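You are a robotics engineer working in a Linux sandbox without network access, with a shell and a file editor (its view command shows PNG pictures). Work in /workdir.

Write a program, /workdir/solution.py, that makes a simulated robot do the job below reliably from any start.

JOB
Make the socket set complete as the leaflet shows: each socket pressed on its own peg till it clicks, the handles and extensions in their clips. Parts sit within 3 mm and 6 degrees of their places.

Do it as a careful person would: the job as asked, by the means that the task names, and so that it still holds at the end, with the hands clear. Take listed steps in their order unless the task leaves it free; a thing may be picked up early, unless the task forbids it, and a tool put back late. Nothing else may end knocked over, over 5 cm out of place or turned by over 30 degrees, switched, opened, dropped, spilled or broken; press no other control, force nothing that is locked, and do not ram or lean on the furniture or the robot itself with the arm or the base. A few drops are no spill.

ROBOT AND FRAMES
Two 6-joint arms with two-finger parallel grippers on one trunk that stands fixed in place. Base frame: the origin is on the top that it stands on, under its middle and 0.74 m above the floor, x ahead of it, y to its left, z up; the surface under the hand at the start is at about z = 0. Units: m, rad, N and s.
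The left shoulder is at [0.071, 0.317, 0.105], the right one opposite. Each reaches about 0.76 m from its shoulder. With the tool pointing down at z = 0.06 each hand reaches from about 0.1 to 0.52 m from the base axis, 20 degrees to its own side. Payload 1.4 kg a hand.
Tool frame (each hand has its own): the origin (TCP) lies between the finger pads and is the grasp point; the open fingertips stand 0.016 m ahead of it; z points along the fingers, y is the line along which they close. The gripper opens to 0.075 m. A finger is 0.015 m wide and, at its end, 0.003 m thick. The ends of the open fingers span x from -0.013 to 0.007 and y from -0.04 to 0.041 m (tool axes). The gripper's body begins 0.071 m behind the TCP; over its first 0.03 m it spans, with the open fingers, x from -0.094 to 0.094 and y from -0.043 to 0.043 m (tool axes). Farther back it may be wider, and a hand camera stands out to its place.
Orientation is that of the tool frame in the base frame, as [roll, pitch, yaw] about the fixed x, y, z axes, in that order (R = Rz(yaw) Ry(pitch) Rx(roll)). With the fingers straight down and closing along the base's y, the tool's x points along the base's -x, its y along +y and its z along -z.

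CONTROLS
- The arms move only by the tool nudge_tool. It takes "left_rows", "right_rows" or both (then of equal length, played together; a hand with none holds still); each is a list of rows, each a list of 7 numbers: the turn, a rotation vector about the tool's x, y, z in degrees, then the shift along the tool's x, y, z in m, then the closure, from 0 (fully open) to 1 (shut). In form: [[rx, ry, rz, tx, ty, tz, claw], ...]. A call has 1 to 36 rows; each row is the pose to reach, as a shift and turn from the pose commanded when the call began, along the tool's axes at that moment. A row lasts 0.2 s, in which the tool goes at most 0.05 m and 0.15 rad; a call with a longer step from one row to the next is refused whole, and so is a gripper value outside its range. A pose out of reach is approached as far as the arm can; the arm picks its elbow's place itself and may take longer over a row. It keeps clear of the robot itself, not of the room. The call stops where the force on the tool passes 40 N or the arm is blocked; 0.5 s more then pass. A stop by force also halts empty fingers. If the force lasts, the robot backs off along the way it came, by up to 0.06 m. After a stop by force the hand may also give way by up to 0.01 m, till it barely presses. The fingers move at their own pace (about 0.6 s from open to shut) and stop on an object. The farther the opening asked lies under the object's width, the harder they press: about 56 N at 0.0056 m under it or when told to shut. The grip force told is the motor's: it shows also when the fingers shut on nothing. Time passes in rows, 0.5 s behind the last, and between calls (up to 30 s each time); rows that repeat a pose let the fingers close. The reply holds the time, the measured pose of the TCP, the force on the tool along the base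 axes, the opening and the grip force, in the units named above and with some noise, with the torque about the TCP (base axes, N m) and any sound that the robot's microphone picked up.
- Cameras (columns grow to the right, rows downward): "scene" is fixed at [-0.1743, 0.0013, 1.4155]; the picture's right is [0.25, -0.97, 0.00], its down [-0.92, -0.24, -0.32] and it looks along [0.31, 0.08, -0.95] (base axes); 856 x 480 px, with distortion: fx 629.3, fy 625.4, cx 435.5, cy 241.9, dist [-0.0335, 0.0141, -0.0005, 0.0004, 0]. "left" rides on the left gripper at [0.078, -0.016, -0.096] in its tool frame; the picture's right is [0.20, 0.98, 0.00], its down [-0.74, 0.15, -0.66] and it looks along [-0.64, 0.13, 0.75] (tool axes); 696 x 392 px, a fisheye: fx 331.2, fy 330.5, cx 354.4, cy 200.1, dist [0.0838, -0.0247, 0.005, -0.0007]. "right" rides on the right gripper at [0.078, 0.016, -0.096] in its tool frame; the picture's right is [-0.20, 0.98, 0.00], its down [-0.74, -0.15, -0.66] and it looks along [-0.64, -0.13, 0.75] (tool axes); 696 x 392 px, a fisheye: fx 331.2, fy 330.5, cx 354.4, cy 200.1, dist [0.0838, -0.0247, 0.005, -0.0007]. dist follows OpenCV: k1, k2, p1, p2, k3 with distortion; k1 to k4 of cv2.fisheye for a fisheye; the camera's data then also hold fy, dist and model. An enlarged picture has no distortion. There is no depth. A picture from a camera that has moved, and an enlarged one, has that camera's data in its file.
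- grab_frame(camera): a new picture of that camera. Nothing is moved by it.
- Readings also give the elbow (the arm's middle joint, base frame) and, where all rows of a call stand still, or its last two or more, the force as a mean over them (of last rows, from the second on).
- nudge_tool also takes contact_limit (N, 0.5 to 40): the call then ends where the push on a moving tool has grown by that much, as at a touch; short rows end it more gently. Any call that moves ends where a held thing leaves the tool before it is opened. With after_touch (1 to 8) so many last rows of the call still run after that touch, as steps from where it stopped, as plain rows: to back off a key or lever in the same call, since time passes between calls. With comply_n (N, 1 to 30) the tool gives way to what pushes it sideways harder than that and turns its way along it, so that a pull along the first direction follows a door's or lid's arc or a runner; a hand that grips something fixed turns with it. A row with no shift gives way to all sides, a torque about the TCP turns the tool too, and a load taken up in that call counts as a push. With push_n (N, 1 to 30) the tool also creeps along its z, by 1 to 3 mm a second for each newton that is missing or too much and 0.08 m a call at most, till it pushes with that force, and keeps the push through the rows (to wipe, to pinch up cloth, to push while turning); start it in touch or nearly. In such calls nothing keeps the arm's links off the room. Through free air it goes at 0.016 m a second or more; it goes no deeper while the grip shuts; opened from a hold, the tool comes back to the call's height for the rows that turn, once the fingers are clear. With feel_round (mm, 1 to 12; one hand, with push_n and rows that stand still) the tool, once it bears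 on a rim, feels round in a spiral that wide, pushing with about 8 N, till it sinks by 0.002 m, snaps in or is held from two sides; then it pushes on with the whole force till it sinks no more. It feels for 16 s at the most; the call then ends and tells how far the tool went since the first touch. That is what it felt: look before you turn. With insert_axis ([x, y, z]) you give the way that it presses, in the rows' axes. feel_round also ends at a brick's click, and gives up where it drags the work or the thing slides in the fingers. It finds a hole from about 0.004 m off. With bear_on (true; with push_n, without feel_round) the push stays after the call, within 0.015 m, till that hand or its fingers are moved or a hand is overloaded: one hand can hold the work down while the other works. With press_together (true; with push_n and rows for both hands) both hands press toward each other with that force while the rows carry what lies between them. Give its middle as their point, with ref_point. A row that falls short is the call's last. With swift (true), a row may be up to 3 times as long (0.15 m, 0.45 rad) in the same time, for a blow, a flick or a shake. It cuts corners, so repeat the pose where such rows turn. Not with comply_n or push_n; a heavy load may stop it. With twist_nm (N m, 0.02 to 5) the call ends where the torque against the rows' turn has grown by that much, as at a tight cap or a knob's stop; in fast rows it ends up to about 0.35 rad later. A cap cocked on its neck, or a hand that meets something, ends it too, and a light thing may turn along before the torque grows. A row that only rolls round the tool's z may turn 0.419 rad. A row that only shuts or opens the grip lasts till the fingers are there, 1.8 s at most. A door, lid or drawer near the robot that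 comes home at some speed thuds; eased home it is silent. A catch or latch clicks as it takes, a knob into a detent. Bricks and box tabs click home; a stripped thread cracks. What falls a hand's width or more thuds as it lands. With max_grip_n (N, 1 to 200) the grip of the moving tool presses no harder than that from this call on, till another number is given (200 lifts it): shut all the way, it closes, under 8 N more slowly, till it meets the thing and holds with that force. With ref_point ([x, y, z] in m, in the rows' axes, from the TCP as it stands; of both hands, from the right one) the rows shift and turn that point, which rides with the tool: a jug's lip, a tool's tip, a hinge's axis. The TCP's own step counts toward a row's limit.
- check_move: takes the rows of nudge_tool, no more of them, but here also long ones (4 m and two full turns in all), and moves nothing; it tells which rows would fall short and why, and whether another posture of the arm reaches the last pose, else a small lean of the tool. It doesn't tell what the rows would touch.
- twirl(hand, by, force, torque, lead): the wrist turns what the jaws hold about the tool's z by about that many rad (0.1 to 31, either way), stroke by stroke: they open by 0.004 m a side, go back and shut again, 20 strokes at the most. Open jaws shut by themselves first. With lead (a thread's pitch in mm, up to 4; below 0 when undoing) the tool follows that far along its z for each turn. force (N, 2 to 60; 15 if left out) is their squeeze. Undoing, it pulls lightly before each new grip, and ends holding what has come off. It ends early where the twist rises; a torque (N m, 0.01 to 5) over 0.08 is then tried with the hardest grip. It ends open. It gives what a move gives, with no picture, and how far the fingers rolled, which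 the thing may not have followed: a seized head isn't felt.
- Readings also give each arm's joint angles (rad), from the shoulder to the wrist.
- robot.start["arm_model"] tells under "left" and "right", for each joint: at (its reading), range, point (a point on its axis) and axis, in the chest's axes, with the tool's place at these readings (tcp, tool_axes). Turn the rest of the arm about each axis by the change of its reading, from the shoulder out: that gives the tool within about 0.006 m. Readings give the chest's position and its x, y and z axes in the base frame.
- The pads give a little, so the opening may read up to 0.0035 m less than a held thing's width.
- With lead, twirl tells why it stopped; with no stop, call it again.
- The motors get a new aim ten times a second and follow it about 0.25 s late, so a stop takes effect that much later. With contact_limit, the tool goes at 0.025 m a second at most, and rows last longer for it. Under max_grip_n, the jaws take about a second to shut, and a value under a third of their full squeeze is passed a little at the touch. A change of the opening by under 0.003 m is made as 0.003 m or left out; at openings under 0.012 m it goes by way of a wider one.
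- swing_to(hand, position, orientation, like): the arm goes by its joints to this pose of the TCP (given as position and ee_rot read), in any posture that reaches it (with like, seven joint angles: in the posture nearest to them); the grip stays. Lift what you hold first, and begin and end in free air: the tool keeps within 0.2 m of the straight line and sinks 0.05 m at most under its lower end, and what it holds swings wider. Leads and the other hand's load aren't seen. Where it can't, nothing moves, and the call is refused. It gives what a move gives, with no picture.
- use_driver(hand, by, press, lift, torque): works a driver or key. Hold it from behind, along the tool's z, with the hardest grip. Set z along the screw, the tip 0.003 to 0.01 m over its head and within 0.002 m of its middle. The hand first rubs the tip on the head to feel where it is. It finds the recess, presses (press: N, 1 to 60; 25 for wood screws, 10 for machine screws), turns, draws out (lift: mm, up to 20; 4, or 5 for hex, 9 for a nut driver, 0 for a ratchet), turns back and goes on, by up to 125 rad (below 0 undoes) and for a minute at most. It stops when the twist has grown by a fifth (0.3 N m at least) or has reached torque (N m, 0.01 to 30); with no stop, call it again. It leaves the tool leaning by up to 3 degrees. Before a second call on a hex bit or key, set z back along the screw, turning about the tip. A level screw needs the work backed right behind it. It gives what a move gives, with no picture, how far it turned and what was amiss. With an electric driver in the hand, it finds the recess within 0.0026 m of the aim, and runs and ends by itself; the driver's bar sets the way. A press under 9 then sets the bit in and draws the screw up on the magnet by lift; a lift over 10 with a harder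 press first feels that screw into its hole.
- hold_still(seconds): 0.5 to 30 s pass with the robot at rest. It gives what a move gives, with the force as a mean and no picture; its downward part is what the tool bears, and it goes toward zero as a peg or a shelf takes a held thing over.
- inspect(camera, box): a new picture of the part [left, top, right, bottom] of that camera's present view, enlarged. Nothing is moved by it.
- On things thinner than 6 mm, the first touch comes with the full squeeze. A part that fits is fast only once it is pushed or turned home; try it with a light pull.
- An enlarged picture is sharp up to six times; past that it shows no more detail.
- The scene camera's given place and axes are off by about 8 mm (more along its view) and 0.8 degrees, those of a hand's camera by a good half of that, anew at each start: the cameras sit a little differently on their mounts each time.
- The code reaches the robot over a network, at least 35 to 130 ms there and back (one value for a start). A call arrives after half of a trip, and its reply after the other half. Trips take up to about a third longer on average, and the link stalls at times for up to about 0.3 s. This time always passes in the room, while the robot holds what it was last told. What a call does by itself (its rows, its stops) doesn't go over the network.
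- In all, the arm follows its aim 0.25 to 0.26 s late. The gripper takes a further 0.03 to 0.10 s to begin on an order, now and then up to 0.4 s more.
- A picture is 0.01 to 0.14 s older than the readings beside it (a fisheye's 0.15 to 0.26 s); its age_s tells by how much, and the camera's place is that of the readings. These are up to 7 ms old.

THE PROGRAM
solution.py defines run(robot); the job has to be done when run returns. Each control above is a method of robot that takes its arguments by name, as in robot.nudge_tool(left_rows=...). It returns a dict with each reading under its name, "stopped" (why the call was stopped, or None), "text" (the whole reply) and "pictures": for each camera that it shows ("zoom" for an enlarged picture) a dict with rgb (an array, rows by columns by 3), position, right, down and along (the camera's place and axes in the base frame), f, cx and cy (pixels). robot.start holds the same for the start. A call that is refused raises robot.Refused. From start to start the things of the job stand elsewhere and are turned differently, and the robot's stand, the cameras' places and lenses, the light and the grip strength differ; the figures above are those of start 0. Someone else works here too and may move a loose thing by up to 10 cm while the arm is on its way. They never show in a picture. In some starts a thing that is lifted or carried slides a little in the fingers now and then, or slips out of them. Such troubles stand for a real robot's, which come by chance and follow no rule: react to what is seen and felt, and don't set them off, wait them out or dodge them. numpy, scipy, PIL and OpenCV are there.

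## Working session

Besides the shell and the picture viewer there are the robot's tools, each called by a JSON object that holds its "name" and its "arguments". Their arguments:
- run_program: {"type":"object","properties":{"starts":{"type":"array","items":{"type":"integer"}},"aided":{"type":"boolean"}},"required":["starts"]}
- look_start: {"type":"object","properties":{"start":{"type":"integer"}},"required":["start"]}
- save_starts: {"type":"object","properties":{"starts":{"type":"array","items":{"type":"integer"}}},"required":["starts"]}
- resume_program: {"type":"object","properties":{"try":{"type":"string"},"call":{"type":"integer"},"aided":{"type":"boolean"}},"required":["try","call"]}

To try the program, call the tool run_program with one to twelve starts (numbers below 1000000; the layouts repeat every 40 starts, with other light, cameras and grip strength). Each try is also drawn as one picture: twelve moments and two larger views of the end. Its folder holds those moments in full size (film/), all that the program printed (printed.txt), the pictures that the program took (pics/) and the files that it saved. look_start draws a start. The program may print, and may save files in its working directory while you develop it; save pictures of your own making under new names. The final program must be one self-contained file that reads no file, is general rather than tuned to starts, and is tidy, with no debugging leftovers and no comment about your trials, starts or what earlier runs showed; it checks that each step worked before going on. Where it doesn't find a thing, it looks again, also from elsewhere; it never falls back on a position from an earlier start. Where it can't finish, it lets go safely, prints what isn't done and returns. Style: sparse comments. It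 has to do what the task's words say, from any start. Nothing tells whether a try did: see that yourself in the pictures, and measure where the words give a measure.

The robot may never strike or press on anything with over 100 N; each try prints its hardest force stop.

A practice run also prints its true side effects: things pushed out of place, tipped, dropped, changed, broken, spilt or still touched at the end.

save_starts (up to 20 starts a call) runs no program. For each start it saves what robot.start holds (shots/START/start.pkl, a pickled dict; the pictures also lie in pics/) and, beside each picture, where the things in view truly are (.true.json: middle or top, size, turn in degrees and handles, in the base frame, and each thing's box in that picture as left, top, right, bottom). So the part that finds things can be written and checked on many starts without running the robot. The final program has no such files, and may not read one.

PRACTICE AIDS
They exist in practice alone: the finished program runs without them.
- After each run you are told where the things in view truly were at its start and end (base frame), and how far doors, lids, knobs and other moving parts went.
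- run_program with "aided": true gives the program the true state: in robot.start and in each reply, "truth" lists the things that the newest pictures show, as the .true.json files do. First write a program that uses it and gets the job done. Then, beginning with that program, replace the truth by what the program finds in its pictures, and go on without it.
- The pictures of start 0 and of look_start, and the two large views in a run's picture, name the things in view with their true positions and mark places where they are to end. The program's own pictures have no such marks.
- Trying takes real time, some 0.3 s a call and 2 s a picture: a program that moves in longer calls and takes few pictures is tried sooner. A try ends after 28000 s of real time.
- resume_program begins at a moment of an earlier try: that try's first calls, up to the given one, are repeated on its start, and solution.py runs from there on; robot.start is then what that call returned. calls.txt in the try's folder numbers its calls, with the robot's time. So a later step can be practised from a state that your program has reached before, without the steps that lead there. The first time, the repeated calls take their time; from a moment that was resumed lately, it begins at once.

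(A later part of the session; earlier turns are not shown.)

```bash
cd /workdir && cat src/d_parts.py src/g_plan.py
```

```text
# ---------------------------------------------------------------- recognising parts

@cache
def likeness(colour):
    """How well each coded pixel value suits a surface; the last entry is for pixels that the hand covers."""
    cube = grid(*[np.arange(2, 256, 4)] * 3).astype(np.float32)
    shades = np.linspace(SHADES[colour][:-1], SHADES[colour][1:], 10).reshape(-1, 3)
    miss = np.min([norm(cube - shade, axis=1) / (9 + 0.075 * norm(shade)) for shade in shades], 0)
    return np.append(1 / (1 + miss ** 4), np.nan).astype(np.float32)


def colour_codes(image):
    return np.clip(image / 4, 0, 63).astype(np.int32) @ np.int32([64 * 64, 64, 1])


def likeness_at(view, colour, points, behind=False):
    """Likeness of the pixels that show the points. Behind a part, only those count that show no other known thing."""
    x, y = np.moveaxis(np.clip(view.project(points) + 0.5, 0, view.size - 1).astype(int), -1, 0)
    return likeness(colour)[(view.backdrop if behind else view.codes)[y, x]]


def on_side(angles, radius, heights):
    a, z = grid(np.multiply(angles, DEG), heights).T
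    return np.c_[radius * np.cos(a), radius * np.sin(a), z]


def features(part, upward):
    """Patches as (colour, points in it, points around it, is an end face), with x towards the eye."""
    found = []
    for k, (z0, z1, r, colour) in enumerate(part.sections):
        if colour is None or z1 - z0 < 9 * MM or (upward and colour == 'steel'):
            continue
        heights = np.linspace(z0 + 3 * MM, z1 - 3 * MM, int((z1 - z0) / 0.016) + 2)
        ends = [z for j, z in ((k - 1, z0 - 4 * MM), (k + 1, z1 + 4 * MM))
                if not 0 <= j < len(part.sections) or part.sections[j][3] not in (colour, None)]
        around = np.vstack([on_side([-90, 90], r + 3.5 * MM, heights), on_side([-30, 0, 30], r, ends)])
        found.append((colour, on_side(np.linspace(-1, 1, 4) * (32 if colour == 'steel' else 50), r, heights), around, False))
    if upward:
        r, z = part.sections[-1 if upward > 0 else 0][2], [part.length * (upward > 0)]
        found.append(('metal', on_side(range(0, 360, 36), 0.9 * r - 0.8 * MM, z),
                      on_side(range(80, 281, 40), r + 3 * MM, z), True))
    return found


def nearness(view, points):
    return np.clip((0.46 - norm(view.eye - points, axis=-1)) / 0.25, 0, 1)


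def agreement(part, poses, views, strict=True):
    """How well the views show the part at each pose, from 0 to 1. If strict, a patch out of sight counts against it."""
    upward = int(round(poses[0, 2, 2] / 1.4))
    patches = features(part, upward)
    middles = at(poses, Z * part.length / 2)
    sums, weights = np.zeros((2, len(patches), len(poses)))
    for view in views:
        weight = nearness(view, middles) * view.inside(view.project(middles), -40)
        k = np.flatnonzero(weight)
        if not len(k):
            continue
        sight = unit(view.eye - middles[k])
        along = (sight * poses[k, :3, 2]).sum(1)
        facing = ((sight + Z)[:, None] @ poses[k, :3, :3])[:, 0]
        frames = poses[k] @ about(Z, np.arctan2(facing[:, 1], facing[:, 0]))
        for j, (colour, within, around, end) in enumerate(patches):
            a, b = likeness_at(view, colour, apply(frames, within)), likeness_at(view, colour, apply(frames, around), behind=end)
            seen = np.isfinite(a).mean(1)
            w = weight[k] * seen ** 2 * np.clip(2 * (abs(along) if end else np.sqrt(1 - along ** 2)) - 0.3, 0, 1)
            sums[j, k] += w * (np.nansum(a, 1) / (seen * len(within) + 1e-6) - np.nansum(b, 1) / (np.isfinite(b).sum(1) + 1e-6))
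            weights[j, k] += w
    shares = np.ones_like(weights) if strict else np.minimum(weights, 0.5) ** 2 + 1e-9
    return np.exp(np.average(np.log(np.maximum(sums / (weights + 0.15), 0.02)), 0, shares))


def stances(part, fallen):
    """Groups of poses in which the part can rest, with its key section over the origin."""
    def spun(T, count):
        return about(Z, np.arange(count) * 2 * np.pi / count) @ shift(-at(T, Z * np.mean(part.key[:2])) * [1, 1, 0]) @ T

    if isinstance(part, Tool):
        return [spun(part.rest, 60)]
    return [spun(part.rest, 1)] + fallen * [spun(part.upside_down, 1), spun(part.on_its_side, 24)]


def presence(colour, centres, radius, views):
    """How much the views show the colour at the near side of upright cylinders."""
    sums, weights = np.zeros((2, len(centres)))
    for view in views:
        weight = nearness(view, centres)
        k = np.flatnonzero(weight)
        value = likeness_at(view, colour, centres[k] + radius * unit((view.eye - centres[k]) * [1, 1, 0]))
        sums[k] += weight[k] * np.nan_to_num(value)
        weights[k] += weight[k] * np.isfinite(value)
    return sums / (weights + 0.3)


def locate(part, views, spots, fallen=False, count=4):
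    """Likely poses of the part on the given spots, as (score, pose) with the best first."""
    z0, z1, radius, colour = part.key
    found = []
    for group in stances(part, fallen):
        lying = len(group) > 1
        centres = spots + at(group[0], Z * (z0 + z1) / 2) + Z * radius * (lying and isinstance(part, Socket))
        value = presence(colour, centres, radius * (not lying), views)
        likely = np.argsort(-value)[:max(1, (value > 0.25).sum())]
        around = centres[likely, None] + on_side(range(0, 360, 60), radius + 0.015, [0])
        value = value[likely] - presence(colour, around.reshape(-1, 3), 0, views).reshape(-1, 6).mean(1)
        likely = likely[np.argsort(-value)[:min(30000 // len(group), 1500)]]
        poses = (shift(spots[likely])[:, None] @ group).reshape(-1, 4, 4)
        scores = agreement(part, poses, views)
        middles = at(poses, Z * part.length / 2)
        for _ in range(count):
            best = scores.argmax()
            if scores[best] < 0.1:
                break
            found.append(polish(part, poses[best], views))
            scores[(norm(middles - middles[best], axis=1) < 0.022) & (poses[:, :3, 2] @ poses[best, :3, 2] > 0)] = 0
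    return sorted(found, key=lambda item: -item[0])


def polish(part, pose, views, strict=True):
    """Slides and turns the part on its surface to where it agrees best, as (score, pose)."""
    for step in (2.5 * MM, 1.2 * MM, 0.6 * MM):
        k = np.arange(-2, 3) * step
        moves = grid(k, k, [0], [0], [0], k[::2] / part.length if abs(pose[2, 2]) < 0.7 else [0])
        pivot = shift(at(pose, Z * part.length / 2))
        poses = pivot @ untwist(moves) @ inv(pivot) @ pose
        scores = agreement(part, poses, views, strict)
        pose = poses[scores.argmax()]
    return scores.max(), pose


def slide_along(part, pose, view):
    """Slides a lying tool along its axis to where its borders show, as (score, pose)."""
    eye = at(inv(pose), view.eye)
    facing = np.arctan2(eye[1], eye[0] + 0.5 * norm(eye[:2])) / DEG
    moves = np.arange(-14, 14, 0.25) * MM
    poses = pose @ shift(np.outer(moves, Z))
    score, total = 0 * moves, 0.1
    for way, corners in part.borders:
        z, r = max(corners, key=lambda c: way * (c[0] - eye[2]) / (norm(eye[:2]) - c[1]))
        within, beyond = (likeness_at(view, part.key[3], apply(poses, on_side(
            facing + np.linspace(-20, 20, 5), r, z + side * way * np.arange(0.25, 5, 0.25) * MM))) for side in (-1, 1))
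        seen = np.isfinite(within + beyond)
        weight = seen[abs(moves) < 5 * MM].mean() ** 2 * unit(eye - Z * z)[0] ** 4
        score += weight * np.nansum(within - beyond, 1) / np.maximum(seen.sum(1), 0.4 * seen.shape[1])
        total += weight
    return score.max() / total, poses[score.argmax()]


def part_edges(part, pose, view):
    """The part's outlines and colour borders as the view shows them, each with the colour just inside it."""
    eye = at(inv(pose), view.eye)
    facing, across = np.arctan2(eye[1], eye[0]) / DEG, np.hypot(eye[0], eye[1])
    pieces = []

    def add(points, along, outward, colour):
        pieces.append((points, *np.broadcast_arrays(along, outward, points)[:2], np.full(len(points), colour, object)))

    for k, (z0, z1, r, colour) in enumerate(part.sections):
        limb = np.arccos(min(r / across, 1)) / DEG
        plain = colour in ('steel', None) or (colour == 'black' and part.key[3] != 'black')
        arc = facing + np.linspace(-0.85, 0.85, 25) * limb
        if not plain or z1 - z0 > 9 * MM:
            sides = on_side([facing - limb, facing + limb], r, np.linspace(z0 + 2 * MM, z1 - 2 * MM, int((z1 - z0) / 0.002)))
            add(sides, Z, sides * [1, 1, 0], None if plain else colour)
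        for z, way in ((z0, -1), (z1, 1)):
            if not plain or (k, way) == (0, -1):
                ring = on_side(arc, r - 0.7 * MM * (z == 0), [z])
                add(ring, np.cross(Z, ring), way * Z, None if plain else colour)
    if eye[2] > part.length and isinstance(part, Socket):
        ring = on_side(facing + np.linspace(105, 255, 30), part.top_radius - 0.9 * MM, [part.length])
        add(ring, np.cross(Z, ring), ring * [1, 1, 0], None if part.deep else 'steel')
    points, *rest = [np.concatenate(column) for column in zip(*pieces)]
    rays = points[:, None] + unit(eye - points)[:, None] * np.geomspace(2 * MM, 0.06, 14)[:, None]
    hidden = np.any([(rays[..., 2] > z0) & (rays[..., 2] < z1) & (norm(rays[..., :2], axis=2) < r - 0.5 * MM)
                     for z0, z1, r, _ in part.sections], (0, 2))
    *geometry, colours = [column[~hidden] for column in (points, *rest)]

    def judge(profile):
        strength = norm(profile[:, 2:] - profile[:, :-2], axis=2)
        codes = np.pad(colour_codes(profile), ((0, 0), (4, 4)), 'edge')
        likely = np.full(strength.shape, 0.6)
        for colour in set(colours) - {None}:
            like = likeness(colour)[codes[colours == colour]]
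            likely[colours == colour] = like[:, :-10] * (1 - 0.8 * like[:, 10:])
        return strength, strength * likely / 2

    return *geometry, judge


def fit_part(part, view, start, frame, spread):
    per_mm = view.lens['f'] * MM / norm(view.eye - frame[:3, 3])
    return fit_edges(view, lambda T: part_edges(part, T, view), start, frame, np.array(spread),
                     np.round(np.array([4, 2.5, 1.2, 0.6, 0.5]) * per_mm + 1), view.codes < 0, blur=0.6 + 0.08 * per_mm)


# ---------------------------------------------------------------- grasps

TIP = 16 * MM
HOVER = 40 * MM
HOVER_EYE = np.array([0.078, 0, -0.136])


def raised(T, height):
    return shift(np.multiply.outer(height, Z)) @ T


def hovering(arm, T, height=HOVER):
    """The tool's pose so high above T. Fingers that point at the arm's own foot also draw back from it."""
    back = -T[..., :3, 2] * [1, 1, 0]
    inward = (back * unit((T - arm.base)[..., :3, 3] * [1, 1, 0])).sum(-1, keepdims=True)
    return shift(np.asarray(height)[..., None] * (Z + back * np.clip((inward - 0.42) / 0.1, 0, 1))) @ T


@dataclass
class Grasp:
    hold: np.ndarray  # the part's pose in the tool's frame
    width: float
    cost: float


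def tool_grasps(part):
    found = []
    for along, flip, tilt, roll in grid(part.grips, [0, np.pi], np.array([0, 15, 28]) * DEG, np.array([0, -12, 12]) * DEG):
        radius = part.radius_at(along)
        beyond = at(part.rest, Z * along)[2] - 6 * MM * tilt - abs(roll) * (radius + 6 * MM) - 0.5 * MM
        tool = (about(Z, roll) @ shift(Z * along) @ about(Y, -np.pi / 2) @ about(Z, flip)
                @ shift(Z * min(beyond, 11 * MM)) @ about(Y, -tilt) @ shift(-Z * TIP))
        sights = unit(apply(inv(tool), [Z * corners[0, 0] for _, corners in part.borders]) - HOVER_EYE)
        steepness = ((1 - (sights @ tool[2, :3]) ** 2) ** 2 * (sights[:, 0] < -0.2)).max()
        found.append(Grasp(inv(tool), 2 * radius, 12 * abs(roll) + 3 * abs(tilt - 10 * DEG) + 5 * (1 - steepness)))
    return found


def socket_grasps(part, leans):
    """Grasps at the given angles between the fingers and the way from the socket's top to its foot."""
    narrow = part.top_radius < part.sections[0][2] and not part.deep
    found = []
    for lean in np.multiply(leans, DEG):
        level = abs(np.sin(lean)) > 0.9
        along = 12 * MM if abs(lean) > 2 else part.length - (13 if narrow else 17) * MM
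        along = (10 * MM if narrow else max(part.balance, 30 * MM)) if level else along
        depth = 4 * MM if level else 0
        tool = shift(Z * along) @ about(Y, np.pi - lean) @ shift([-6 * MM * min(np.sin(lean), 0) * (not level), 0, depth - TIP])
        found.append(Grasp(inv(tool), 2 * part.radius_at(along), 0 if level else 4 * abs(np.arctan(np.tan(lean)) - 15 * DEG)))
    return found


def present_stance(part):
    """The part's present way of resting on the table, and the grasps for moving it so."""
    if isinstance(part, Tool):
        return part.rest, tool_grasps(part)
    if not part.toppled:
        return part.rest, socket_grasps(part, [-45, -36, -24, -12, 0, 10, 20, 30, 40])
    if part.pose[2, 2] < -0.7:
        return part.upside_down, socket_grasps(part, [-170, -160, 170])
    return part.on_its_side, socket_grasps(part, [-110, -90, -70, 70, 90, 110])


def next_stance(part):
    """The way of resting that rights a toppled socket by one step, and the grasps for turning it so."""
    leans = np.array([-50, -44, -38, 38, 44, 50])
    if part.pose[2, 2] < -0.7:
        return part.on_its_side, socket_grasps(part, np.sign(leans) * 180 - leans)
    edge = shift(X * part.sections[0][2])
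    return edge @ about(Y, 8 * DEG) @ inv(edge), socket_grasps(part, leans)


def approaches(world, arm, part, pose, grasps, spare):
    """For each grasp, the merit and the pose of the best tool pose for the part at this place."""
    spins = np.arange(36 if isinstance(part, Socket) else 1) * 10 * DEG
    tools = (pose @ about(Z, spins))[None] @ inv(np.array([grasp.hold for grasp in grasps]))[:, None]
    merits = np.full(tools.shape[:2], -np.inf)
    possible = (tools[..., 2, 2] < -0.5) & arm.reaches(raised(tools, -4 * MM)) & arm.reaches(hovering(arm, tools))
    widths = np.array([grasp.width for grasp in grasps])
    for width in set(widths[possible.any(1)]):
        chosen = possible & (widths == width)[:, None]
        q = arm.joints_for(hovering(arm, tools[chosen], [[0], [0.012], [0.025], [HOVER]]))
        slack = world.slack(arm, q.reshape(-1, 6), width + spare, without=[part]).reshape(4, -1).min(0)
        strain = (2 * abs(q[0, :, 4]) + 0.7 * q[0, :, 5] ** 2 + 10 * np.maximum(0.2 - joint_room(q).min(0), 0))
        merits[chosen] = np.where(slack > 1.5 * MM, 6 + np.minimum(slack, 9 * MM) / MM - strain, -np.inf)
    best = merits.argmax(1)
    return merits[np.arange(len(best)), best], tools[np.arange(len(best)), best]


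TAKING_SPARE = 13 * MM
LEAVING_SPARE = 7 * MM


def options(world, part, pose, grasps, spare=TAKING_SPARE):
    return {arm: approaches(world, arm, part, pose, grasps, spare) for arm in world.arms}


@dataclass
class Leg:
    """One carry of a part by one arm."""
    merit: float = -np.inf
    part: Part = None
    arm: Arm = None
    grasp: Grasp = None
    source: np.ndarray = None
    target: np.ndarray = None
    rest: np.ndarray = None  # the part's pose at the end, if that is not its home


def best_of(legs):
    return max([Leg(), *legs], key=lambda leg: leg.merit)


def best_leg(part, grasps, sources, targets, rest=None):
    legs = []
    for arm in sources:
        merits = np.minimum(sources[arm][0], targets[arm][0]) - [grasp.cost for grasp in grasps]
        k = merits.argmax()
        legs.append(Leg(merits[k], part, arm, grasps[k], sources[arm][1][k], targets[arm][1][k], rest))
    return best_of(legs)


def resting_places(world, part, stance, rng, count):
    """Free poses on the table where the part can be set down for a new grip."""
    x, y, yaw = rng.uniform([0.13, -0.45, -np.pi], [0.45, 0.45, np.pi], (1500, 3)).T
    poses = shift(np.c_[x, y + world.table_middle[1], 0 * x]) @ about(Z, yaw) @ shift(
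        -at(stance, Z * part.length / 2) * [1, 1, 0]) @ stance
    axis = apply(poses, np.outer(np.linspace(0, part.length, 6), Z))
    things = world.fixtures() + world.obstacles([part])[1:]
    room = np.min([thing.distance(axis).min(1) for thing in things], 0) - part.radius
    reach = np.array([norm(axis.mean(1) - arm.base[:3, 3], axis=1) for arm in world.arms])
    ends = [part.pose, world.home(part)][:1 + (not part.toppled)]
    needed = np.argmin([norm(at(T, Z * part.length / 2) - [arm.base[:3, 3] for arm in world.arms], axis=1) for T in ends], 1)
    awkward = abs(reach[needed] - 0.32).max(0) + np.maximum(0.06 - room, 0) * 2 + 0.04 * rng.random(len(x))
    return poses[room > 0.02][np.argsort(awkward[room > 0.02])[:count]]


def plan_shift(world, part, rng, worth, to_beat=-np.inf):
    """The best carry to a free place on the table; worth tells how good a place is to go on from."""
    stance, grasps = present_stance(part)
    sources = options(world, part, part.pose, grasps)
    best = Leg()
    if best_leg(part, grasps, sources, sources).merit > to_beat:
        for tried, pose in enumerate(resting_places(world, part, stance, rng, 40)):
            leg = best_leg(part, grasps, sources, options(world, part, pose, grasps), pose)
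            if leg.merit > best.merit:
                leg.merit = min(leg.merit, worth(pose))
                best = best_of([best, leg])
            if best.merit > 10 - 0.25 * tried:
                break
    return best if best.merit > to_beat else Leg()


def plan_leg(world, part, rng, whim):
    """The next carry: of the part to its goal, else to a better place to go on from, else of a neighbour out of its way."""
    if part.toppled:
        stance, grasps = next_stance(part)
        goals = [(pose, options(world, part, pose, grasps)) for pose in resting_places(world, part, stance, rng, 24)]
    else:
        grasps = present_stance(part)[1]
        goals = [(None, options(world, part, world.home(part), grasps, LEAVING_SPARE))]
    for grasp in grasps:
        grasp.cost += whim * rng.random()

    def onward(pose):
        sources = options(world, part, pose, grasps)
        return best_of(best_leg(part, grasps, sources, targets, rest) for rest, targets in goals)

    best = onward(part.pose)
    if best.merit < 6:
        best = best_of([best, plan_shift(world, part, rng, lambda pose: onward(pose).merit, best.merit + 3)])
    for neighbour in world.neighbours(part, 0.07):
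        if best.part is None:
            best = plan_shift(world, neighbour, rng, lambda pose: 100 * norm(pose[:3, 3] - part.middle))
    return best
```

```bash
cd /workdir && cat src/f_world.py; cat dev/dbg.py dev/x1.py; cat ev.sh nt.sh
```

```text
# ---------------------------------------------------------------- clearance and routes

def hand_spheres(opening):
    """The gripper as rows of x, y, z and radius in the tool's frame."""
    rows = []
    for z in (16, 10, 4, -2, -10, -20, -30, -42, -54):
        back = np.interp(z, [-54, -49, -39, -20, 1, 16], [-97, -80, -60, -40, -20, -6])
        thick = np.interp(z, [-54, -30, -10, 16], [22, 14, 7, 3])
        for x in np.linspace(back, 7, int((7 - back) / (7 if z > -15 else 16)) + 2):
            rows += [(x, side * (opening / 2 / MM + y), z, 0) for side in (-1, 1) for y in (0, thick)]
    rows += [(x, y, -78, 16) for x in np.linspace(-86, 0, 6) for y in np.linspace(-34, 34, 5)]
    rows += [(x, y, -108, 21) for x in (30, 58, 86) for y in (-18, 18)]
    rows += [(-44, 0, z, 32) for z in (-110, -140, -170)]
    return np.array(rows) * MM


def silhouette(view, solids, grow):
    """The pixels that convex solids, given by their points, cover."""
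    mask = np.zeros(view.size[::-1], np.uint8)
    for points in solids:
        if ((points - view.eye) @ view.pose[:3, 2]).min() > 0:
            cv2.fillConvexPoly(mask, cv2.convexHull(view.project(points).clip(-5e3, 5e3).astype(np.int32)), 1)
    return cv2.dilate(mask, np.ones((2 * grow + 1,) * 2, np.uint8)) > 0


def hand_cover(view):
    """The pixels of a hand camera's view that its own fingers cover, and the picture's border."""
    points = hand_spheres(view.opening)[:, :3]
    solids = [points[(side * points[:, 1] > 0) & (points[:, 2] > low) & (points[:, 2] < high)]
              for side in (-1, 1) for low, high in ((-0.021, 0.02), (-0.06, -0.019))]
    solids.append(grid([-0.09, 0.007], np.linspace(-0.045, 0.045, 5), [-0.064, -0.075]))
    mask = silhouette(view, [apply(view.tool, solid) for solid in solids], 4)
    return np.pad(mask[3:-3, 3:-3], 3, constant_values=True)


def part_solids(part, pose):
    """The part as short cylinders."""
    return [apply(pose, on_side(range(0, 360, 30), r, z)) for z0, z1, r, _ in part.sections
            for ends in [np.linspace(z0, z1, int((z1 - z0) / 0.04) + 2)] for z in zip(ends, ends[1:])]


def tiles(pose, low, high, heights):
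    """A flat box in pieces that are small enough to stay convex in a fisheye's picture."""
    size = (high - low) / [6, 4]
    return [apply(pose, grid([x, x + size[0]], [y, y + size[1]], heights)) for x, y in low + grid(range(6), range(4)) * size]


def part_surface(part):
    return np.array([(r * np.cos(a), r * np.sin(a), z) for z0, z1, r, _ in part.sections
                     for z, a in grid(np.linspace(z0, z1, int((z1 - z0) / 0.015) + 2), np.arange(8) * np.pi / 4)])


# Spheres of the links as joint frame, x, y, z and radius.
LINK_SPHERES = ([(1, 0, 0, z, 40) for z in range(120, 240, 36)] + [(2, 0, 0, 0, 50), (2, -48, 0, 0, 46)]
                + [(2, -60, 0, z, 36) for z in range(40, 220, 42)]
                + [(3, 0, 0, 0, 44), (3, 0, 0, 74, 38), (3, -38, 0, 74, 40), (3, -72, 0, 74, 40)])
LINK_RADII = np.array([row[4] for row in LINK_SPHERES]) * MM


def link_centres(arm, q):
    frames = [arm.base @ frame for frame in joint_frames(q + arm.errors[6:12])[:4]]
    return np.stack([at(frames[j], np.array(p) * MM) for j, *p, _ in LINK_SPHERES], -2)


def gaps(points, centres, radii):
    """Distance from each point to the nearest of the spheres."""
    squares = (points ** 2).sum(-1)[..., None] + (centres ** 2).sum(-1)[:, None] - 2 * points @ centres.swapaxes(1, 2)
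    return (np.sqrt(np.maximum(squares, 0)) - radii).min(-1)


@dataclass
class Obstacle:
    """A box, or a cylinder about z, given by its middle's pose and half sizes, and the room to leave around it."""
    pose: np.ndarray
    half: np.ndarray
    room: float

    def distance(self, points):
        local = abs((points - self.pose[:3, 3]) @ self.pose[:3, :3])
        if len(self.half) == 2:
            local = np.stack([np.hypot(local[..., 0], local[..., 1]), local[..., 2]], -1)
        beyond = local - self.half
        return norm(np.maximum(beyond, 0), axis=-1) + np.minimum(beyond.max(-1), 0) - self.room


def part_obstacles(part, pose, room):
    return [Obstacle(pose @ shift(Z * (z0 + z1) / 2), np.array([r, (z1 - z0) / 2]), room)
            for z0, z1, r, _ in part.sections]


def rounded_box(x, z, *sizes):
    return Obstacle(shift([x * MM, 0, z * MM]), np.multiply(sizes[:3], MM), sizes[3] * MM)


def guard_slack(q, opening, side, load):
    """Room from the hand and its load to the arm's own foot and upper arm, as the robot's guard reckons it."""
    y = opening / 2 / MM
    half = np.array([(-1, y - 2, -3, 15), (-35, y - 3, -59, 32), (0, y + 16, -55, 14), (-55, 31, -77, 17), (-5, 38, -75, 9), (-47, 6, -177, 32)])
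    spheres = np.vstack([np.vstack([half, half * [1, -1, 1, 1], (84, -19 * side, -112, 18), (73, 0, -111, 3)]) * MM, load])
    frames = joint_frames(q)
    points = apply(frames[-1], spheres[:, :3])
    turned = apply(inv(frames[1]), points)
    distances = [rounded_box(-3, -77, 20, 83, 24, 21).distance(points), rounded_box(-9, 22, 8, 0, 23, 46).distance(turned),
                 rounded_box(-15, 115, 30, 9, 144, 18).distance(turned)]
    return (distances - spheres[:, 3]).min((0, 2)) - 5 * MM


TABLE_HALF_WIDTH = 0.615
PARKED_HAND = np.array([(x, 0, z) for x in (-0.06, 0, 0.06) for z in (-0.02, -0.09)])


class World:
    """What is known to stand where."""

    def __init__(self, arms):
        self.arms = arms
        self.parts = make_parts()
        self.holder = None
        self.table_middle = None
        self.leaflet = None

    def home(self, part):
        return self.holder @ part.home

    @property
    def pole(self):
        return np.mean([(a.base @ inv(a.read_base))[:3, 3] for a in self.arms], 0) * [1, 1, 0]

    def fixtures(self):
        """Tall things, which the whole arm has to avoid."""
        foot, width = self.holder @ shift(Y * (HOLDER_HALF[1] - 0.01)), 0.7
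        if self.leaflet is not None:
            foot, width = self.leaflet, LEAFLET_SIZE[0]
        sheet = foot @ about(X, LEAFLET_LEAN) @ shift([0, LEAFLET_SIZE[1] / 2, -0.08])
        wall = shift([0, self.table_middle[1] - TABLE_HALF_WIDTH - 1, 0])
        return [Obstacle(sheet, np.r_[width / 2, LEAFLET_SIZE[1] / 2, 0.08], 0.01),
                Obstacle(shift(self.pole), np.array([0.05, 0.06]), 0.0),
                Obstacle(shift(self.pole) @ about(Y, -0.18), np.array([0.038, 1.0]), 0.0), Obstacle(wall, np.array([3.0, 1.0, 3.0]), 0.0)]

    def obstacles(self, without=(), wary=False):
        """Low things, which only the hand can meet. If wary, a part that is missing may stand anywhere."""
        floor = TALLEST * (wary and any(part.pose is None for part in self.parts))
        found = [Obstacle(shift(Z * (floor - 1)), np.ones(3), -4 * MM),
                 Obstacle(self.holder @ shift(Z * PLATE / 2), np.r_[HOLDER_HALF, PLATE / 2], -2 * MM)]
        for a in self.arms:
            foot = shift(a.base[:3, 3] * [1, 1, 0])
            found += [Obstacle(foot, np.array([0.042, 0.1]), 0.0), Obstacle(foot, np.array([0.037, 0.102, 0.003]), -4 * MM)]
        for part in self.parts:
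            if part.pose is not None and part not in without:
                found += part_obstacles(part, part.pose, 0.0 if part.seated else 2 * MM)
            found += [Obstacle(self.holder @ shift(middle), half, 0.0) for middle, half in part.mounts]
        return found

    def slack(self, arm, q, opening, without=(), wary=False):
        """Least distance from the arm at each of the joint poses q to anything else, up to 0.05 m."""
        load = np.pad(apply(arm.hold, part_surface(arm.held)), ((0, 0), (0, 1))) if arm.held else np.zeros((0, 4))
        spheres = np.vstack([hand_spheres(opening), load])
        tools = arm.pose_for(q)
        points, radii = apply(tools, spheres[:, :3]), spheres[:, 3]
        least = np.full(len(q), 0.05)
        fixtures = self.fixtures()
        obstacles = fixtures + self.obstacles([*without, arm.held], wary)
        for group in (spheres[:, 2] < -0.025, spheres[:, 2] >= -0.025):
            some, sizes = points[:, group], radii[group]
            middles = some.mean(1)
            extent = (norm(some[0] - middles[0], axis=1) + sizes).max()
            for obstacle in obstacles:
                near = obstacle.distance(middles) - extent < least
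                if near.any():
                    least[near] = np.minimum(least[near], (obstacle.distance(some[near]) - sizes).min(1))
        links = link_centres(arm, q)
        for fixture in fixtures:
            least = np.minimum(least, (fixture.distance(links) - LINK_RADII).min(1))
        outer = (radii > 0) | (np.arange(len(radii)) % 7 == 0)
        mine, sizes = points[:, outer], radii[outer]
        least = np.minimum(least, guard_slack(q, opening, arm.side, load))
        other = next(a for a in self.arms if a is not arm)
        theirs = np.vstack([link_centres(other, other.parking), apply(other.pose_for(other.parking), PARKED_HAND)])
        mine, sizes = np.concatenate([mine, links], 1), np.r_[sizes, LINK_RADII]
        least = np.minimum(least, (gaps(mine, theirs[None], 0.065) - sizes).min(1))
        for refused in arm.refused:
            least[abs(q - refused).max(1) < 0.06] = -0.01
        return least

    def neighbours(self, part, reach):
        """The loose parts within reach of this one, nearest first."""
        surface = apply(part.pose, part_surface(part))
        gap = {other: min(thing.distance(surface).min() for thing in part_obstacles(other, other.pose, 0))
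               for other in self.parts if other is not part and other.pose is not None and not other.seated}
        return sorted((other for other in gap if gap[other] < reach), key=gap.get)

    def free_spots(self, without=()):
        """Points of the table on which nothing is known to stand."""
        spots = grid(np.arange(-0.03, 0.66, 0.004), self.table_middle[1] + np.arange(-0.6, 0.6, 0.004), [0])
        free = (abs(apply(inv(self.holder), spots)[:, :2]) > HOLDER_HALF).any(1)
        free &= (abs(apply(inv(self.leaflet), spots)[:, :2] - [0, 0.09]) > [LEAFLET_SIZE[0] / 2, 0.09]).any(1)
        for part in self.parts:
            if part.pose is not None and not part.seated and part not in without:
                for thing in part_obstacles(part, part.pose, 6 * MM):
                    free &= thing.distance(spots + Z * thing.pose[2, 3]) > 0
        return spots[free]

    def hidden(self, eyes, points):
        """Whether the leaflet lies between each eye and each point."""
        if self.leaflet is None:
            return np.zeros((len(eyes), len(points)), bool)
        to_sheet = inv(self.leaflet @ about(X, LEAFLET_LEAN))
        a, b = apply(to_sheet, eyes)[:, None], apply(to_sheet, points)[None]
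        crossing = a + (b - a) * (a[..., 2:] / (a[..., 2:] - b[..., 2:] + 1e-9))
        return (a[..., 2] * b[..., 2] < 0) & (abs(crossing[..., 0]) < LEAFLET_SIZE[0] / 2)

    def route(self, arm, goal, opening, rng, margin=0.018):
        """Joint waypoints to the goal that keep clear of everything."""
        start = arm.joints

        def slack(q):
            return self.slack(arm, q, max(opening, arm.width if arm.held else arm.opening), wary=True)

        ends = slack(np.array([start, goal]))

        def clear(a, b):
            q = np.linspace(a, b, int(abs(b - a).max() / 0.06) + 2)
            tools = arm.pose_for(q)[:, :3, 3]
            need = margin
            for end, room in zip((start, goal), ends):
                need = np.minimum(need, room - 0.002 + 0.2 * norm(tools - arm.pose_for(end)[:3, 3], axis=1))
            return bool((slack(q) > need).all())

        if clear(start, goal):
            return [goal]
        for rise in (0.02, 0.04, 0.065, 0.1):
            a, b = (q - np.eye(6)[1] * rise / norm(forward(q)[:2, 3]) for q in (start, goal))
            if min(joint_room(a), joint_room(b)) > 0.03 and clear(a, b) and clear(start, a) and clear(b, goal):
                return [a, b, goal]
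        vias = start + np.clip(rng.uniform(-0.3, 1.3, (500, 1)), 0, 1) * (goal - start)
        vias[:, 1:5] += rng.random((500, 1)) * (arm.parking - vias)[:, 1:5]
        vias += rng.normal(0, 1, (500, 6)) * rng.uniform(0.02, 0.4, (500, 1))
        vias = vias[(joint_room(vias) > 0.05) & (abs(vias[:, 1:4].sum(1) - np.pi) < 0.9)]
        vias = vias[slack(vias) > margin]
        vias = vias[np.argsort(norm(vias - start, axis=1) + norm(vias - goal, axis=1))]
        outward, inward = [], []
        for via in vias:
            first, last = clear(start, via), clear(via, goal)
            if first and last:
                return [via, goal]
            outward += [via] * first
            inward += [via] * last
            pairs = [(via, q) for q in inward[-6:]] * first + [(q, via) for q in outward[-6:]] * last
            for pair in pairs:
                if clear(*pair):
                    return [*pair, goal]
        if margin > 0.008:
            return self.route(arm, goal, opening, rng, 0.6 * margin)
        raise Trouble(f'no clear route for the {arm.hand} arm')


import pickle,time,traceback,os,re
LOG=[];SHOW=False;NOTES=open('notes.txt','w');CALLS=[0]
def note(*a,show=False):
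    s=' '.join(x if isinstance(x,str) else str(np.round(np.asarray(x,float),2 if np.ndim(x)==0 else 1).tolist()) for x in a)
    NOTES.write(f'{CALLS[0]} {s}\n');NOTES.flush()
    if show: print(s)
class Counted:
    def __init__(s,r): s._r=r
    def __getattr__(s,k):
        v=getattr(s._r,k)
        if k in('start','Refused'): return v
        def f(**kw):
            CALLS[0]+=1
            if CALLS[0]>1000: raise SystemError('call cap')
            r=v(**kw)
            t=r['text'];heard=[l for l in t.split('\n') if not re.match('(left_|right_|time|chest|truth|\\s*$)',l) and 'stops so far' not in l and 'joints allow' not in l]
            if 'truth' in r: TRUTH[:]=r['truth']
            if heard and k not in('grab_frame','inspect'): note('    TEXT',k,' | '.join(heard)[:600])
            return r
        return f
_look=Arm.look
def _l(self,box=None):
    v=_look(self,box)
    LOG.append(dict(call=CALLS[0],hand=self.hand,png=cv2.imencode('.png',v.rgb)[1],lens=v.lens,pose=v.pose,tool=v.tool,joints=v.joints,gain=v.gain,opening=v.opening,
        truth=list(TRUTH),held=self.held and self.held.name,hold=self.hold,zoom=box is not None,holder=JOB[0].world.holder if JOB else None,parts={p.name:(p.pose,p.seated) for p in JOB[0].world.parts} if JOB else None))
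    return v
Arm.look=_l
JOB=[];TRUTH=[];MOVES=[]
_send=Arm.send
def _s(self,aims,opening=None):
    a0,q0=self.aim.copy(),self.joints
    try: _send(self,aims,opening)
    finally: MOVES.append(dict(call=CALLS[0],hand=self.hand,a0=a0,q0=q0,a=self.aim.copy(),q=self.joints,F=self.reading('ft_force'),M=self.reading('ft_torque'),held=self.held and self.held.name,hold=self.hold,base=self.read_base,edges=self.edges.copy(),sag=self.sag(self.joints)))
Arm.send=_s
def checkpoint(job,name):
    r=job.robot;job.robot=None;V=job.views;job.views=[]
    st=dict(arms=[{k:v for k,v in a.__dict__.items() if k not in('robot','reply','lens','held')}|dict(lens=dict(a.lens.__dict__,rgb=None),held=a.held and a.held.name) for a in job.arms],
        world={k:v for k,v in job.world.__dict__.items() if k not in('arms','parts')},parts={p.name:(p.pose,p.seated) for p in job.world.parts},calls=CALLS[0])
    job.robot=r;job.views=V;pickle.dump(st,open(f'ck_{CALLS[0]}.pkl','wb'));note('CHECKPOINT',name,str(CALLS[0]))
def restore(robot,path):
    st=pickle.load(open(path,'rb'));job=Job.__new__(Job);job.robot=robot;job.arms=[];job.rng=np.random.default_rng(1);job.views=[]
    for d in st['arms']:
        a=Arm.__new__(Arm);a.__dict__.update(d);l=View.__new__(View);l.__dict__.update(d['lens']);a.lens=l;a.clicked=False;a.aim_known=False;a.__dict__.setdefault('edges',np.array([-Arm.FRICTION,Arm.FRICTION]));a.robot=robot;a.reply=robot.start;job.arms.append(a)
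    job.world=World(job.arms);job.world.__dict__.update(st['world']);CALLS[0]=st['calls']
    for p in job.world.parts:
        p.pose,p.seated=st['parts'][p.name]
        for a in job.arms:
            if a.held==p.name: a.held=p
    JOB[:]=[job];return job
def save(): pickle.dump(LOG,open('log.pkl','wb'));pickle.dump(MOVES,open('moves.pkl','wb'))

def true_of(part):
    return next((t for t in TRUTH if t['name'] in(part.name,part.name.replace(' socket','-banded socket'))),None)
def compare(job,part,pose):
    t=true_of(part);H=next((t for t in TRUTH if 'holder' in t['name']),None)
    if H: compare.H=shift(np.array(H['centre'])*[1,1,0])@about(Z,H['yaw']*DEG)
    c=Z*part.length/2;mine=at(inv(job.world.holder)@pose,c)-at(part.home,c)
    if t and hasattr(compare,'H'): note('   VS est',mine/MM,'true',(at(inv(compare.H),t['centre'])-at(part.home,c))/MM,'tilt',t['tilt'],'yaw',t['yaw'])
    else: note('   VS est',mine/MM)
def run(robot):
    t=time.time();robot=Counted(robot)
    try:
        job=Job(robot);JOB[:]=[job];w=job.world
        job.complete();job.withdraw()
        print('left:',[p.name for p in w.parts if not p.seated])
    except Exception: print(traceback.format_exc()[-420:])
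    save();print('real',round(time.time()-t),'calls',CALLS[0])
#!/bin/bash
# ev.sh RUNPREFIX : the unusual events of each run
for d in /workdir/runs/$1*; do echo "== $(basename $d)"; python - $d <<'PY'
import sys,re
last='';out=[];n=0;leg=''
for l in open(sys.argv[1]+'/notes.txt'):
    l=re.sub(' +',' ',l.strip());c,_,t=l.partition(' ');s=None
    if t.startswith('LEG'):
        leg=t[4:];n=0
        if 'rest' in t and 'socket' in t: s=t
    elif t.startswith('down'):
        n+=1
        if n>1: s=f'retry{n} '+leg.split(' socket')[0]
    elif t.startswith(('TROUBLE','TOUR','NO WAY')): s=t.replace('TROUBLE ','T ').replace('the ','').replace('is no longer where it was','gone').replace('something slipped out of','slip')[:70]
    elif t.startswith('TEXT') and re.sub(r'TEXT \w+ ','',t)!='heard: snap': s=re.sub(r'TEXT \w+ ','',t)[:70]
    elif t.startswith('identify'):
        v=re.findall(r'[\d.]+',t)
        if int(c)>140 or not v or float(v[0])<5.5 or (len(v)>1 and float(v[1])>.75*float(v[0])): s='id '+t[9:].replace(' socket','')
    elif t.startswith('check'):
        v=[float(x) for x in t.split()[1:]]
        if v[0]<.45 or abs(v[1])>2.2: s=t
    if s: out.append(c+' '+s)
print('; '.join(out)[:int(sys.argv[2]) if len(sys.argv)>2 else 1900])
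PY
done
#!/bin/bash
# nt.sh RUN [pattern-to-drop]
grep -v " in \[\|holder\|CHECK${2:+\|$2}" /workdir/runs/$1*/notes.txt | cut -c1-150 | sed 's/\.0\b//g; s/, /,/g; s/  */ /g'
```

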